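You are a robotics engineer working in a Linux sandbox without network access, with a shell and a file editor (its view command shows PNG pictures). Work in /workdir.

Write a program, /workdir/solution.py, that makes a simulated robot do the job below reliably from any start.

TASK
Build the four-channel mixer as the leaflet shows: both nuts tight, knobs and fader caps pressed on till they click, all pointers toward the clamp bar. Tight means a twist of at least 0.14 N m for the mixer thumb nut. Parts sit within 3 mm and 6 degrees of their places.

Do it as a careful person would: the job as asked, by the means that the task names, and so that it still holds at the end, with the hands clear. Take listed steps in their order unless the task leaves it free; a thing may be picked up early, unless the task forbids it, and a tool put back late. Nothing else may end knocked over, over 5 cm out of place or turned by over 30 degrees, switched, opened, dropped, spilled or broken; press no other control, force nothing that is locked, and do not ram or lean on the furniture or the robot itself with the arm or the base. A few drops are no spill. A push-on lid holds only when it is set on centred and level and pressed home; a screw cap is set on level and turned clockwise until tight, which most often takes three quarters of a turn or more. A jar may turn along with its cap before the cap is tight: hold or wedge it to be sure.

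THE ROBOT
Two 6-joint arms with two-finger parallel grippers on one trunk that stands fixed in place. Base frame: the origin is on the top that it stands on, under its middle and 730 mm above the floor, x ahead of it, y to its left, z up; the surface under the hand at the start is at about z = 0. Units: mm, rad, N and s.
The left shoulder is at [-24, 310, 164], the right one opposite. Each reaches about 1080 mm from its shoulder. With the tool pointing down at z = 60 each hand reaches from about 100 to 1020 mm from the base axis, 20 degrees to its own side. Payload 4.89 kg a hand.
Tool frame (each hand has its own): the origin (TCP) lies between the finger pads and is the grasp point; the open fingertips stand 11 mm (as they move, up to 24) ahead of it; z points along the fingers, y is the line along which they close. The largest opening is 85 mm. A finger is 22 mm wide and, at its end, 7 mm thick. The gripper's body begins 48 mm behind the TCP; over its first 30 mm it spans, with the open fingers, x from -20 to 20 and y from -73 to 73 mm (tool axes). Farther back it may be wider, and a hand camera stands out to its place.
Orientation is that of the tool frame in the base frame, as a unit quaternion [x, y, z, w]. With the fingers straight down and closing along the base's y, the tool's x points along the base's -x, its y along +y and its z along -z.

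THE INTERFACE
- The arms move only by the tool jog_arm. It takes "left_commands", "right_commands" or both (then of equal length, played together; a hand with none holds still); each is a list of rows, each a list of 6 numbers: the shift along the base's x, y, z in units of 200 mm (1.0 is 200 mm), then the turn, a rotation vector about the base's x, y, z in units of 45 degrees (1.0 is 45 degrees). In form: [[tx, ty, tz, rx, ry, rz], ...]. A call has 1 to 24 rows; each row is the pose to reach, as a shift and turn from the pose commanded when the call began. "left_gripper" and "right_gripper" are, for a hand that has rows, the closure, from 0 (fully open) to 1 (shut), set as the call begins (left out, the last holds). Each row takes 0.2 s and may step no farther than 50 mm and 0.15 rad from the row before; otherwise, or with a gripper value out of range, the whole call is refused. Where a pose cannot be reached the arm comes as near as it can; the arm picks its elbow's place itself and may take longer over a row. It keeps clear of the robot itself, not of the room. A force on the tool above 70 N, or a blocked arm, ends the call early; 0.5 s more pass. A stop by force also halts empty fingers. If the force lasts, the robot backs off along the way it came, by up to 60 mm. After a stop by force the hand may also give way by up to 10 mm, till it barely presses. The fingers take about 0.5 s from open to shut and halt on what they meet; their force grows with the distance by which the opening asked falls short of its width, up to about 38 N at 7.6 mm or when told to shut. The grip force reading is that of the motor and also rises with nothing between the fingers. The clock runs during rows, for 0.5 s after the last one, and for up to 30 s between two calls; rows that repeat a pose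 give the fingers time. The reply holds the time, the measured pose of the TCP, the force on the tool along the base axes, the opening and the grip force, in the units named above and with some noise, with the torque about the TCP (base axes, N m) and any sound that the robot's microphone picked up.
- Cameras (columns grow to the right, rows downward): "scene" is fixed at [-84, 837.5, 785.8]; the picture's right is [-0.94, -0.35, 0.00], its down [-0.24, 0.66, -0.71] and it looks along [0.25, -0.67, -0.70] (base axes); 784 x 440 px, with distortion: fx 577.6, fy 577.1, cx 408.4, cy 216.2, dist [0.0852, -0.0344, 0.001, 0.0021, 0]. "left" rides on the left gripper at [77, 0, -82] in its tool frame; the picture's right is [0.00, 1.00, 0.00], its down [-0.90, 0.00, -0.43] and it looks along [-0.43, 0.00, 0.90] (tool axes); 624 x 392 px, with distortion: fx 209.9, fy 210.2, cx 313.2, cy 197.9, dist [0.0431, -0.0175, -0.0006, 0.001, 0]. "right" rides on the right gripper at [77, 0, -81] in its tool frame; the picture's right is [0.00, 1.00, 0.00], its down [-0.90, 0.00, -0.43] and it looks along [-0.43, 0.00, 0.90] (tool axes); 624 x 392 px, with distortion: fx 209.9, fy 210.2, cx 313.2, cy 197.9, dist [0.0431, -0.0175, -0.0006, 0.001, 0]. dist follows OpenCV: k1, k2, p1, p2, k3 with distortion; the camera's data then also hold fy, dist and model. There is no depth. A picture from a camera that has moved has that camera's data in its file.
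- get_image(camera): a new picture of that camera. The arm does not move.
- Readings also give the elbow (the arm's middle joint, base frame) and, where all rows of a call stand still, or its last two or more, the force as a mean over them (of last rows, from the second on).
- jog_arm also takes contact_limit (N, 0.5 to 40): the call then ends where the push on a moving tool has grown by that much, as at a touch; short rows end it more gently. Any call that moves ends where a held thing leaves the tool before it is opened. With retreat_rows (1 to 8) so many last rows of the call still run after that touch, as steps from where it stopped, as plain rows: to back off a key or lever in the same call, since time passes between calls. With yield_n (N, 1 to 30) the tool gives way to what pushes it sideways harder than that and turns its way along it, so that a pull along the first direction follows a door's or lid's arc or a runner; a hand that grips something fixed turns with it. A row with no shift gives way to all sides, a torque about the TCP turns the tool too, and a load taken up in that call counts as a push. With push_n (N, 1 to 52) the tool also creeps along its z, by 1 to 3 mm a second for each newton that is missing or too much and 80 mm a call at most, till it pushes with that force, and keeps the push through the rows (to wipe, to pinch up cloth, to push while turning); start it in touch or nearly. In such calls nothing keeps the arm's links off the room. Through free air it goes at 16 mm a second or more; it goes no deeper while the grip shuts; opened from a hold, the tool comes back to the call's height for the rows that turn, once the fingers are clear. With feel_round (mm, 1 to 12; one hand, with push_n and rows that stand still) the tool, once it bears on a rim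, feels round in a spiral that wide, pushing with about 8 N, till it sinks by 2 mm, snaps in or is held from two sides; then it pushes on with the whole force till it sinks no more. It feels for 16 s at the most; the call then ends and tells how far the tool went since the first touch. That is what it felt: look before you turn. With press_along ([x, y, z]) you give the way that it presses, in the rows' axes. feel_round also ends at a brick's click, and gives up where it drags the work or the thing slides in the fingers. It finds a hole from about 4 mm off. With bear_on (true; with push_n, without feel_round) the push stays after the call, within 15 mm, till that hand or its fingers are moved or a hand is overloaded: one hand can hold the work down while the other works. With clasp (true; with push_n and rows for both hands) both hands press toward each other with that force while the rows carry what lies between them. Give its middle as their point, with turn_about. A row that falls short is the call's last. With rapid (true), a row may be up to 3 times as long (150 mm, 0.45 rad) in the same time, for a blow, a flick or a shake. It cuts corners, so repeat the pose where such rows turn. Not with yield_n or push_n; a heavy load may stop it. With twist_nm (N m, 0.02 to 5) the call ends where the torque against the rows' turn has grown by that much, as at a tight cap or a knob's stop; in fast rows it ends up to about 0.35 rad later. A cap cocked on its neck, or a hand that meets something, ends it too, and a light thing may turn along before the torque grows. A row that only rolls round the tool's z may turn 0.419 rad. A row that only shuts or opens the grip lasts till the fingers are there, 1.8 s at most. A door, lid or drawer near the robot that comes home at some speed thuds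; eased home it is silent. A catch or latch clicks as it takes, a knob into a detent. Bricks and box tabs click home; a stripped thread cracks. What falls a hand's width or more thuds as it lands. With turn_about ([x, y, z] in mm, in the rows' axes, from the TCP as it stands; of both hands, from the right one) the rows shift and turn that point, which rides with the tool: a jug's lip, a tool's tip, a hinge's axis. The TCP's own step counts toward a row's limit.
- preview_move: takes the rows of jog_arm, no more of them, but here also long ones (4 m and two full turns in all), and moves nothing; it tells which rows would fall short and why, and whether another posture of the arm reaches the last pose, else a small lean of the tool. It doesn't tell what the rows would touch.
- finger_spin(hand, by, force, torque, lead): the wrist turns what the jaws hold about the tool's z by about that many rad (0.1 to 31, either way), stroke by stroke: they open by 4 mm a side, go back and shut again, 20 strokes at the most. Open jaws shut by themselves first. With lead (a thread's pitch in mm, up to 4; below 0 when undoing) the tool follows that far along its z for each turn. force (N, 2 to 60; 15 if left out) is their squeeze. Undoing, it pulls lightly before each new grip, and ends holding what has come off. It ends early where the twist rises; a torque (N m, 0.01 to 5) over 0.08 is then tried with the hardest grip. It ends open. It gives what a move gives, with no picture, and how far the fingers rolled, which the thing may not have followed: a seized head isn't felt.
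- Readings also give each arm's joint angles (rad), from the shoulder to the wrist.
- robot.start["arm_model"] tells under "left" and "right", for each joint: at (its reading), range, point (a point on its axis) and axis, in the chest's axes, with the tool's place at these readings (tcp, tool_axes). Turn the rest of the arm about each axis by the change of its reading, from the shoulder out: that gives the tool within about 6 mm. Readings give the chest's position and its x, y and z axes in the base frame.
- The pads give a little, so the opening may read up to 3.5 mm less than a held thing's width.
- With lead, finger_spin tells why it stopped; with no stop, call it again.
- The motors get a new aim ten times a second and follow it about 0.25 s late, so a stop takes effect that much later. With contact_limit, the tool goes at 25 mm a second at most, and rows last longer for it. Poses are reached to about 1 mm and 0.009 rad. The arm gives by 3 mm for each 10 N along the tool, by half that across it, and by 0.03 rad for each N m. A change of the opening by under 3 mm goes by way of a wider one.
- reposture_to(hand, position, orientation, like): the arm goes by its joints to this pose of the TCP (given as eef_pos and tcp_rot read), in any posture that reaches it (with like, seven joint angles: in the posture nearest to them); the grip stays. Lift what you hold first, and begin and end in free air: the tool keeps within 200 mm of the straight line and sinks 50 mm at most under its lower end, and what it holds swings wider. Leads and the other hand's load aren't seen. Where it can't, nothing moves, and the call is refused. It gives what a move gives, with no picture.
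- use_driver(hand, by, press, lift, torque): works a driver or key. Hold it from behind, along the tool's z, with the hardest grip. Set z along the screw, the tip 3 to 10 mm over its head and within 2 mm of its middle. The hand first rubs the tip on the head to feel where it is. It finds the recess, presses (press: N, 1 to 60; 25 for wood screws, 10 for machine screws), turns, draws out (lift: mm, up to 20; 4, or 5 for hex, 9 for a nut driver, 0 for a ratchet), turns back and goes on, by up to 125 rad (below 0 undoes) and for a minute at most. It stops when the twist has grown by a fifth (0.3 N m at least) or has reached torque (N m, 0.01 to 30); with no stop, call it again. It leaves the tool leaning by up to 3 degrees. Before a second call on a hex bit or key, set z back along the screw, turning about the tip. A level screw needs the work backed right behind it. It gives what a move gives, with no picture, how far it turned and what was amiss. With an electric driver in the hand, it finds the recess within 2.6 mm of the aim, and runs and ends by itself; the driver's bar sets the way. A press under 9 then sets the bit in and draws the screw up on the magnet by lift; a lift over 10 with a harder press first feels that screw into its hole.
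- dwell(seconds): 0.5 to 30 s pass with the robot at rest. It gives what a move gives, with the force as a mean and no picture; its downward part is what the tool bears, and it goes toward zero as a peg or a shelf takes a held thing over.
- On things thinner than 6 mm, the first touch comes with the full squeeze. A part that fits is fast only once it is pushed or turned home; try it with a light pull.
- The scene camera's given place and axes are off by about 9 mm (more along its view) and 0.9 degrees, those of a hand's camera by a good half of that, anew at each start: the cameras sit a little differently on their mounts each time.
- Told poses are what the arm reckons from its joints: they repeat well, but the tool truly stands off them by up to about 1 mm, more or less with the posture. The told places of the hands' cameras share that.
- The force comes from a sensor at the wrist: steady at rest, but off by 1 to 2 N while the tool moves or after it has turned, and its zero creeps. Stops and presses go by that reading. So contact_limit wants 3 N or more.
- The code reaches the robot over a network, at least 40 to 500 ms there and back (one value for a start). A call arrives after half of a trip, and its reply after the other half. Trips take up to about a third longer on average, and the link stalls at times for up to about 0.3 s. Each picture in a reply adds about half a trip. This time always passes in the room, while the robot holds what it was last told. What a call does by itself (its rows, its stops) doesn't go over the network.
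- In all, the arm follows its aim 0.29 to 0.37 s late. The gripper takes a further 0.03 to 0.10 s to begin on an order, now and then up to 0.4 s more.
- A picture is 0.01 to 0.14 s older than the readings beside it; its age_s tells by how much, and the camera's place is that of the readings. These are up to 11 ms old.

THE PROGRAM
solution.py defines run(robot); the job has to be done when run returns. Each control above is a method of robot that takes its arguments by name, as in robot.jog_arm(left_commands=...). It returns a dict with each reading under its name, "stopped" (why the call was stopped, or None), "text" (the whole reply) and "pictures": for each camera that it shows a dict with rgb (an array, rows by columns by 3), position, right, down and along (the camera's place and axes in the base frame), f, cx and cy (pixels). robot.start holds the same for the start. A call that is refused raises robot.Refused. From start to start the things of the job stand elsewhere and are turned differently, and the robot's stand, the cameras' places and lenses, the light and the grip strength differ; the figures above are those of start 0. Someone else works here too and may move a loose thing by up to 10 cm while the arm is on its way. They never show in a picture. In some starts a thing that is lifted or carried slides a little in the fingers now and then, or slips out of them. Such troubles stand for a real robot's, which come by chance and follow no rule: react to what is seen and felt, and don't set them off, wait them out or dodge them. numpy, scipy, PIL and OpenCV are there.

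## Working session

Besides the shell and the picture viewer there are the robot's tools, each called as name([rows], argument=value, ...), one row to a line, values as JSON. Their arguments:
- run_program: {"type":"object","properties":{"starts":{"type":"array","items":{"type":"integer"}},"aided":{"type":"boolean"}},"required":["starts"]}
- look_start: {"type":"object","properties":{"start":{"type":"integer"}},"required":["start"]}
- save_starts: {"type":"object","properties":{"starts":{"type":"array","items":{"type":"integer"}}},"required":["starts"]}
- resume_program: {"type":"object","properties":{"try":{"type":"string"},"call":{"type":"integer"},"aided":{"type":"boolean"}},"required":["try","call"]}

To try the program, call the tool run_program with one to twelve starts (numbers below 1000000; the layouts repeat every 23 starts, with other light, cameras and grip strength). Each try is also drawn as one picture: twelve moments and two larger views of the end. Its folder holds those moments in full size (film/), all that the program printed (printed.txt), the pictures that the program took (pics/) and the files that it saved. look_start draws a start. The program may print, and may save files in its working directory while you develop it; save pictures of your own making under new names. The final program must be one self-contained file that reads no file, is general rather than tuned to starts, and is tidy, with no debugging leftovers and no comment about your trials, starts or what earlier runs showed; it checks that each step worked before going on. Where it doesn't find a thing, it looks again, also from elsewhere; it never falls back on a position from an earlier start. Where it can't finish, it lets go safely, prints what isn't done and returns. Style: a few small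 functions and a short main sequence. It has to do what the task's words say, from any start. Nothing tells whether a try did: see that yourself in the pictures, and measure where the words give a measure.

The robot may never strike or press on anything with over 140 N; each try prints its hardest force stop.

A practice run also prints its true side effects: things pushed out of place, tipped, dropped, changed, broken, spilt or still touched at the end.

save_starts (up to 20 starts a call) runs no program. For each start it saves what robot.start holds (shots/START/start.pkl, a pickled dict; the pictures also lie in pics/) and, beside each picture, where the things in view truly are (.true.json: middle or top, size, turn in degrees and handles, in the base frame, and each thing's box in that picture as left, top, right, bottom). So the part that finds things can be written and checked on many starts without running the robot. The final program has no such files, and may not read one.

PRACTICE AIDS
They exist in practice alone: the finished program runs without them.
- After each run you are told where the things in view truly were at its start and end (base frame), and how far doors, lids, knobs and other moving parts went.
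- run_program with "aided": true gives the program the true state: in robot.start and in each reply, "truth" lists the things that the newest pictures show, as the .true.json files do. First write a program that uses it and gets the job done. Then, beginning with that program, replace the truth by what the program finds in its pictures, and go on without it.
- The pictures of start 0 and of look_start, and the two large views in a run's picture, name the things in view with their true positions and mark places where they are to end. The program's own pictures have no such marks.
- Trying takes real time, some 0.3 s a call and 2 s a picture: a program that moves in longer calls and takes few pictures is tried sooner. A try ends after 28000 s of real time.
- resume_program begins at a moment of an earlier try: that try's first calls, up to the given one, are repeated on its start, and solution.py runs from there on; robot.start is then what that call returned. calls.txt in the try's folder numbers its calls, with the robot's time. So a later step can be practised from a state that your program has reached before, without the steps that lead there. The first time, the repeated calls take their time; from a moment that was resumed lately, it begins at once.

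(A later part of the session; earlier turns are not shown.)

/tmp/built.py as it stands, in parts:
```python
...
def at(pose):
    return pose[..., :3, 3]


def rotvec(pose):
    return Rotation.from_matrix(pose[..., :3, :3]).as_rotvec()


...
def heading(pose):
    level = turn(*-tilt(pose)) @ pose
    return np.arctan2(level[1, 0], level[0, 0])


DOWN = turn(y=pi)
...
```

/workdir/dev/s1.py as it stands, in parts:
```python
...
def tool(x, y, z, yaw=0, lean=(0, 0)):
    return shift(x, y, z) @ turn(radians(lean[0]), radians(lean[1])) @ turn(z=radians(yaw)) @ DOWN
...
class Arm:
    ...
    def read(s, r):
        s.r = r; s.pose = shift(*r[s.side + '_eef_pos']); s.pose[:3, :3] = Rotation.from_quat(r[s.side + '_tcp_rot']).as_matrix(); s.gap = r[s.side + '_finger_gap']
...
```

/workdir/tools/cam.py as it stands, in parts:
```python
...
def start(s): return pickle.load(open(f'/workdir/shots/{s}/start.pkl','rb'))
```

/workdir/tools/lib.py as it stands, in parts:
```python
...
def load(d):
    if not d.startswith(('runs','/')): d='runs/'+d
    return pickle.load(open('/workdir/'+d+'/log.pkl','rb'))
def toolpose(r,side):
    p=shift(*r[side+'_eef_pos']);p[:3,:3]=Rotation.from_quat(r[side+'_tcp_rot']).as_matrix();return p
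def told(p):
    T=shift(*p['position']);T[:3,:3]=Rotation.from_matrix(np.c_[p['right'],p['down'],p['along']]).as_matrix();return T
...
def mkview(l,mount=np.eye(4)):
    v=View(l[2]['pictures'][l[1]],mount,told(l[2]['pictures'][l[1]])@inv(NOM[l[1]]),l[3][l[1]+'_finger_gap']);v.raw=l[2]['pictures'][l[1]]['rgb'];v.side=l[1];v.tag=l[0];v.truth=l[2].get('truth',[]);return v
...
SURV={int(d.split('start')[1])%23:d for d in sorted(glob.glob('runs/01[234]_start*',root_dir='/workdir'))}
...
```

View /workdir/view/a.png

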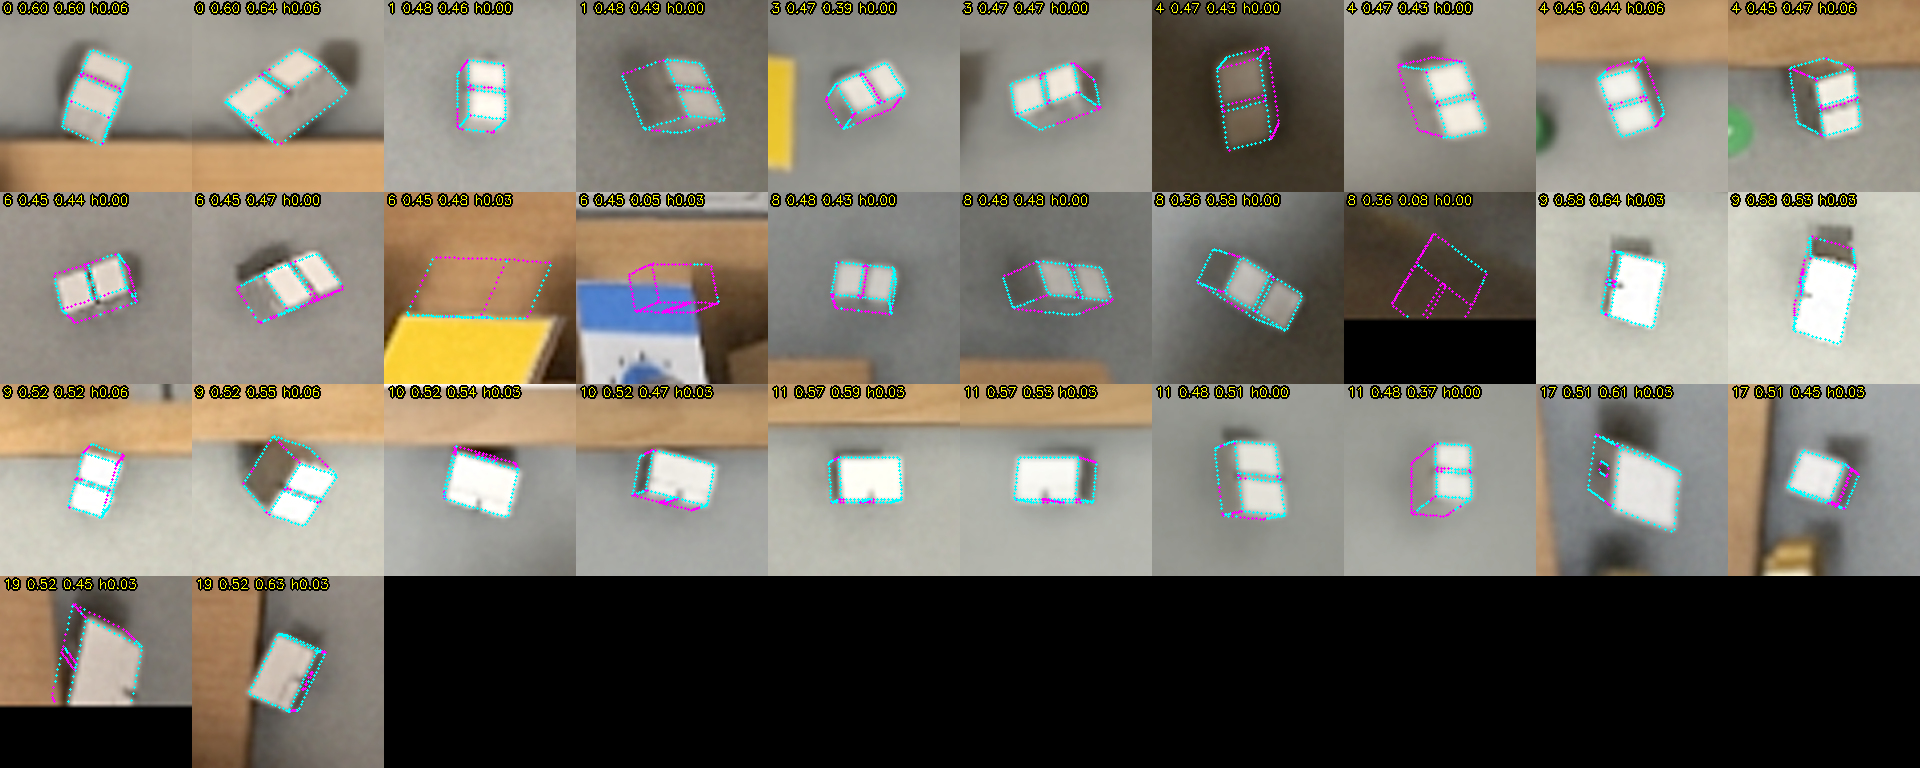

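```bash
cd /workdir; cat > /tmp/a.py <<'E'
exec(open('/workdir/tools/lib.py').read())
print({k:(at(v).round(2).tolist(),np.degrees(np.arcsin(v[0,2])).round(3),v[:3,0].round(4).tolist()) for k,v in NOM.items()})
for s in (1,2,3):
  L=load(SURV[s])
  for side in('left','right'):
    r=L[0][2];d0=at(told(r['pictures'][side])@inv(NOM[side]))-at(toolpose(r,side))
    D=np.array([np.r_[at(mkview(l).tool)-at(toolpose(l[3],side)),np.degrees(rotvec(mkview(l).tool@inv(toolpose(l[3],side))))] for l in L[1:] if l[1]==side]);print(s,side,d0,D.mean(0),D.std(0))
L=load('008_start0')
for l in L[:10]: print(l[0],l[3][l[1]+'_force'],l[3][l[1]+'_torque'],l[3][l[1]+'_finger_gap'],l[3][l[1]+'_grasp_force'])
print(L[6][3].keys());print(L[6][3]['text'])
E
python /tmp/a.py; sed -n 1,200p dev/e7.py | cut -c1-220 | head -60
```

```text
{'left': ([76.92, -0.04, -81.81], np.float64(-25.487), [0.0002, 1.0, 0.0003]), 'right': ([76.89, -0.02, -80.99], np.float64(-25.484), [0.0, 1.0, -0.0])}
1 left [ 0.13 -0.35 -0.1 ] [-0.2  -0.49  0.18  0.05 -0.02  0.05] [0.16 0.09 0.13 0.04 0.06 0.05]
1 right [ 0.06 -0.15  0.17] [ 0.13 -0.14  0.08 -0.01 -0.06  0.01] [0.11 0.19 0.18 0.05 0.05 0.04]
2 left [0.32 0.71 0.08] [ 0.4   0.53  0.19 -0.04 -0.03  0.02] [0.14 0.14 0.21 0.07 0.05 0.08]
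2 right [0.44 0.01 0.36] [ 0.17  0.18 -0.   -0.08 -0.03 -0.  ] [0.25 0.09 0.23 0.08 0.13 0.06]
3 left [-0.02 -0.71 -0.05] [ 0.09 -0.72  0.09  0.01  0.04 -0.05] [0.16 0.15 0.08 0.04 0.04 0.04]
3 right [-0.24 -0.24 -0.12] [-0.   -0.28  0.05 -0.07  0.01 -0.04] [0.18 0.21 0.2  0.03 0.04 0.04]
b [0.4, 0.0, -0.1] [0.03, 0.04, 0.0] 55.2 0.1
blue hover [-0.1, -0.1, -0.1] [0.05, -0.02, 0.01] 55.2 0.2
blue held [0.2, 0.1, -0.9] [0.0, 0.02, -0.01] 36.7 37.4
pre [0.2, 0.1, 0.1] [0.02, 0.03, -0.03] 16.1 0.0
post [-0.3, 0.0, -0.7] [0.0, -0.04, 0.02] 16.1 0.2
bar over [-0.2, 0.5, -0.6] [-0.06, -0.02, 0.0] 16.1 37.7
bar in [-0.2, -0.9, 0.4] [0.15, -0.06, 0.0] 16.1 37.6
bar after [-0.6, -0.3, 0.2] [0.02, -0.09, -0.01] 26.0 0.0
nut hover [-2.4, 5.3, 0.6] [-0.78, -0.35, -0.04] 40.0 0.1
nut held [-2.5, 5.2, 0.2] [-0.77, -0.36, -0.05] 21.6 37.7
dict_keys(['stopped', 'text', 'clock', 'left_eef_pos', 'left_tcp_rot', 'left_force', 'left_mean force', 'left_torque', 'left_finger_gap', 'left_grasp_force', 'left_joint angles', 'left_elbow', 'right_eef_pos', 'right_tcp_rot', 'right_force', 'right_mean force', 'right_torque', 'right_finger_gap', 'right_grasp_force', 'right_joint angles', 'right_elbow', "right joints allow a turn about the tool's z of", 'the right tool went since the first touch', 'chest position', 'chest axes', 'stopped in row 3 (right hand)', 'truth'])
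clock: 150.0
left_eef_pos: [299.2, 250.0, 140.0]
left_tcp_rot: [0.001, 1.0, -0.003, 0.005]
left_force: [-0.5, -0.2, -0.1]
left_mean force: [-0.27, -0.31, -0.24]
left_torque: [0.01, -0.07, 0.01]
left_finger_gap: 16.1
left_grasp_force: 0.0
left_joint angles: [0.14, -0.492, 0.0, 2.477, 1.995, 1.567, 0.136]
left_elbow: [-140.2, 440.9, 538.1]
right_eef_pos: [353.3, 30.8, 80.0]
right_tcp_rot: [0.709, -0.705, -0.021, -0.021]
right_force: [-0.2, -0.9, 0.4]
right_mean force: [0.0, -1.64, 3.5]
right_torque: [0.15, -0.06, 0.0]
right_finger_gap: 16.1
right_grasp_force: 37.6
right_joint angles: [0.721, 0.267, 0.0, 2.018, 2.323, 1.525, -0.853]
right_elbow: [139.1, -341.1, 574.0]
right joints allow a turn about the tool's z of: [3.84, -2.094]
the right tool went since the first touch: [1.0, -0.4, -10.8]
chest position: [0.0, -0.1, 163.8]
chest axes: [[1.0, 0.0, 0.0], [0.0, 1.0, 0.0], [0.0, 0.0, 1.0]]
stopped in row 3 (right hand): it sank and bears again, or is held from two sides; the commanded pose is now the measured one
def tr(A,n):
    print('   truth',[(t['name'],t['centre'],t['yaw'],t['tilt']) for t in LOG[-1][2]['truth'] if n in t['name'] and abs(t['centre'][1]-31)<120 and t['centre'][2]>30])
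def pick(A,g,O,gap,name,up=60):
    g=np.array(g,float)
    A.move([g[0],g[1],A.p[2]],O,grip=gap); A.move(g+[0,0,35],hold=1); A.look(name+' hover'); e=A.p-A.pos
    A.move(g+e*[1,1,0],hold=1)
    A.move(grip=0); rep(A,name+' shut')
    A.move(A.p+[0,0,up]); A.look(name+' held')

def roll(A,ang,dz=0,step=0.41,**kw):
    n=int(np.ceil(abs(ang)/step))
    rows=[[0,0,dz/200*(i+1)/n,0,0,ang*(i+1)/n/(np.pi/4)] for i in range(n)]
    r=A.take(A.robot.jog_arm(right_commands=rows,**kw))
    if r['stopped'] or 'push_n' in kw: A.sync()
    else: A.p=A.p+[0,0,dz]; A.R=Rot.from_rotvec([0,0,ang])*A.R
    return r
def run(robot):
    L, R = Arm(robot, 'left'), Arm(robot, 'right')
    CY=31.3
    for k in range(3):
        R.move([330,-250,150],down(0),grip=40); R.look('find'); tr(R,'bar')
        b=[t for t in LOG[-1][2]['truth'] if 'nut' in t['name'] and t['centre'][0]>100][0]; print(b)
        pick(R,np.array(b['centre'])+[0,0,20],down(0),40,'nut',90)
        t=np.array([352.5,CY-96.5,71+3+24])
        R.move(t+[0,0,25],down(150))
        if R.gap>10: break
    R.move(t+[0,0,8],hold=2); e=R.p-R.pos
    R.move(t+[0,0,-10],contact_limit=4); rep(R,'nut on')
    R.move(hold=2,push_n=6); rep(R,'push')
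    try:
        roll(R,-4.8,push_n=4); rep(R,'first')
        for k in range(9):
            R.move(grip=31); roll(R,4.8); R.move(grip=19); rep(R,'shut')
            r=roll(R,-4.8,-0.6,twist_nm=0.15); rep(R,'turn')
            if k%3==0 or r['stopped']: R.look('turn'); tr(R,'nut')
            if r['stopped']: break
    except robot.Refused as e: print(e)
    for k in range(2):
        r=R.take(robot.finger_spin(hand='right',by=4,force=20,torque=0.22,lead=0.8)); R.sync(); rep(R,'spin'); R.look('spin'); tr(R,'nut')
    R.move(R.p+[0,0,40]); tr(R,'strip')
    for name,xy,sy,dyaw,err in (('yellow mixer knob',312,19,20,0),('green mixer knob',406,-19,0,2.5)):
        S=[t for t in LOG[-1][2]['truth'] if name.split()[0]+' channel' in t['name']][0]
        R.move([330,-250,130],down(0),grip=35); R.look('find')
        b=min([t for t in LOG[-1][2]['truth'] if name in t['name']],key=lambda t:abs(t['centre'][0]-xy)); print(b)
        y0=float(np.clip((b['yaw']+90+180)%360-180,-60,60))
        pick(R,np.array(b['centre'])+[0,0,22],down(y0),35,'knob',95)
        t=np.array([S['centre'][0]+32.3+err,S['centre'][1]-0.5,54+7+24])
        R.move(t+[0,0,40],down(y0+(S['yaw']-b['yaw']+dyaw+180)%360-180)); R.move(t+[0,0,14],hold=3); R.look('knob over'); tr(R,'knob')
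        R.move(t+[0,0,-3],contact_limit=4); rep(R,'knob on'); R.look('knob on'); tr(R,'knob')
        if R.pos[2]>t[2]+7: R.move(hold=2,push_n=10,feel_round=3); rep(R,'feel')
        R.move(hold=5,push_n=15); rep(R,'push'); R.look('knob pushed'); tr(R,'knob')
        if dyaw: roll(R,-np.radians(dyaw),step=0.05,push_n=12); rep(R,'turned')
        R.move(grip=24); R.move(R.p+[0,0,45],hold=1); R.look('knob after'); tr(R,'knob')
    dump()
```

```bash
cd /workdir; grep -h -i "spin\|nut on\|first\|push" runs/010_start0/printed.txt | cut -c1-330 | head -12; echo; grep -h -i "spin\|^turn\|first" runs/011_start0/printed.txt | cut -c1-300 | head -14; grep -h -i spin runs/010_start0/calls.txt runs/011_start0/calls.txt | cut -c1-200
```

```text
nut on 172.2 [352.9 -65.1  98.1] [-1.0e-01 -3.0e-01  1.5e+02] F [0.2 0.9 0. ] T [-0.03, -0.1, 0.0] g 21.6 38.0 ["stopped in row 1 (right hand): the force on the tool changed by as much as was asked; the commanded pose now lies on the row's line, as far along as the tool got"]
spin 206.2 [352.5 -65.3  93.7] [  -0.     0.2 -103.2] F [-6.  13.8  1.1] T [-2.03, -0.85, -0.12] g 32.3 0.0 ['fingers rolled: 6.196', 'strokes: 3']
spin 233.4 [351.7 -65.7  92.8] [ -0.3   0.4 -98.5] F [-5.9 13.2  1.3] T [-1.95, -0.84, -0.1] g 32.3 0.0 ['fingers rolled: 6.196', 'strokes: 3']
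spin 260.6 [350.4 -66.1  91.9] [ -0.    0.2 -93.9] F [-5.9 13.5  1.3] T [-1.98, -0.83, -0.12] g 31.9 0.1 ['fingers rolled: 6.196', 'strokes: 3']

first 176.8 [352.8 -64.8  94.6] [-1.000e-01 -1.000e-01 -1.254e+02] F [-7.  14.5  4.8] T [-2.18, -0.87, -0.09] g 21.1 37.8 []
turn 185.8 [353.  -65.   93.2] [   0.    0. -125.] F [-6.6 14.2  1.9] T [-2.09, -0.9, -0.11] g 21.1 5.7 []
turn 195.0 [353.2 -65.1  92.2] [ 1.000e-01  1.000e-01 -1.251e+02] F [-6.9 14.4  1.3] T [-2.11, -0.96, -0.12] g 21.1 7.2 []
turn 203.8 [353.1 -65.2  91.8] [-1.000e-01  1.000e-01 -1.252e+02] F [-6.8 14.5  1.6] T [-2.14, -0.94, -0.12] g 21.1 7.8 []
turn 212.7 [352.8 -65.   91.1] [   0.2   -0.2 -125.3] F [-6.9 14.8  2.2] T [-2.13, -0.91, -0.13] g 21.1 6.8 []
turn 222.0 [352.5 -65.3  90.4] [   0.     0.3 -125.1] F [-6.4 14.4  1.3] T [-2.1, -0.9, -0.12] g 21.1 7.4 []
turn 230.8 [352.5 -65.2  89.6] [ 1.000e-01 -1.000e-01 -1.254e+02] F [-9.4 12.3  2.4] T [-2.07, -0.74, -0.08] g 21.1 7.6 []
turn 239.8 [352.4 -65.4  89.4] [-1.000e-01  1.000e-01 -1.252e+02] F [-6.3 14.3  1.6] T [-2.07, -0.91, -0.11] g 21.1 7.6 []
turn 249.4 [352.5 -65.2  89.1] [  -0.    -0.3 -125. ] F [-6.7 14.4  1.2] T [-2.04, -0.87, -0.15] g 21.6 7.6 []
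turn 258.9 [352.6 -65.2  88.8] [ 1.000e-01  1.000e-01 -1.254e+02] F [-6.3 13.9  1.8] T [-2.1, -0.84, -0.13] g 21.6 7.8 []
spin 279.3 [352.4 -65.2  88.5] [-0.1  0.1 98.6] F [-0.6  1.4  0.3] T [-0.21, -0.1, -0.02] g 31.9 0.1 ['fingers rolled: 0.262', 'strokes: 2', 'stopped: the twist at the wrist rose to the torque asked for']
spin 291.1 [351.9 -65.6  88.6] [ 0.   0.2 92.3] F [-0.6  1.7  0.5] T [-0.27, -0.09, -0.02] g 31.9 0.0 ['fingers rolled: 0.017', 'strokes: 2', 'stopped: the twist at the wrist rose to the torque asked for']
turned 318.2 [325.3  50.2  84. ] [ 0.1 -0.4 88.1] F [-3.2  1.6 10.3] T [-0.17, -0.05, 0.1] g 15.2 37.5 []
131 206.2 s finger_spin
133 233.4 s finger_spin
135 260.6 s finger_spin
164 279.3 s finger_spin
166 291.1 s finger_spin
```

```bash
cd /workdir; cat > /tmp/a.py <<'E'
exec(open('/workdir/tools/lib.py').read())
A=[]
for k in range(40):
  r=pickle.load(open(f'/workdir/shots/{k}/start.pkl','rb'));A.append([*r['left_eef_pos'],np.degrees(heading(toolpose(r,'left')@DOWN)),*r['right_eef_pos'],np.degrees(heading(toolpose(r,'right')@DOWN)),*np.add(r['arm_model']['left']['point'][0],r['chest position'])])
print(np.min(A,0),np.max(A,0),sep='\n')
E
python /tmp/a.py; grep -h -o "heard.*" runs/0*/printed.txt | cut -c1-60| sort | uniq -c; grep -h -o "stopped in row[^]]*" runs/0*/printed.txt | sed 's/row [0-9]* ([a-z]* hand)//' | cut -c1-170| sort | uniq -c; grep -h -o ".\{80\}out of reach.\{0,200\}" runs/0*/printed.txt | head -2
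```

```text
[ 371.7   -74.6   265.3    -0.11  303.   -784.5   263.7    -0.23   59.8   419.8   163.8 ]
[463.3  249.3  373.     0.11 464.5  -98.6  368.5    0.23  60.2  420.2  164.2 ]
      2 heard: snap', "stopped in row 1 (right hand): the force on t
      1 heard: snap']
      4 stopped in : it sank and bears again, or is held from two sides; the commanded pose is now the measured one'
      1 stopped in : the arm was blocked (forearm on something outside); the commanded pose is now the measured one'
      1 stopped in : the force on the tool changed by as much as was asked; the commanded pose now lies on the row's line, as far along as the tool got ["right joints allow a tur
     17 stopped in : the force on the tool changed by as much as was asked; the commanded pose now lies on the row's line, as far along as the tool got"
      3 stopped in : the held thing left the tool; the commanded pose is now the measured one'
 0.  -142.3] F [-5.8 13.2  4.9] T [-1.75, -0.74, -0.11] g 0.0 29.1 ['right hand out of reach, approached as far as the arm can: row 4 (row 4: joint 6 at its end (1 is at the shoulder); short by 0.0 mm and 0.297 rad)']
```

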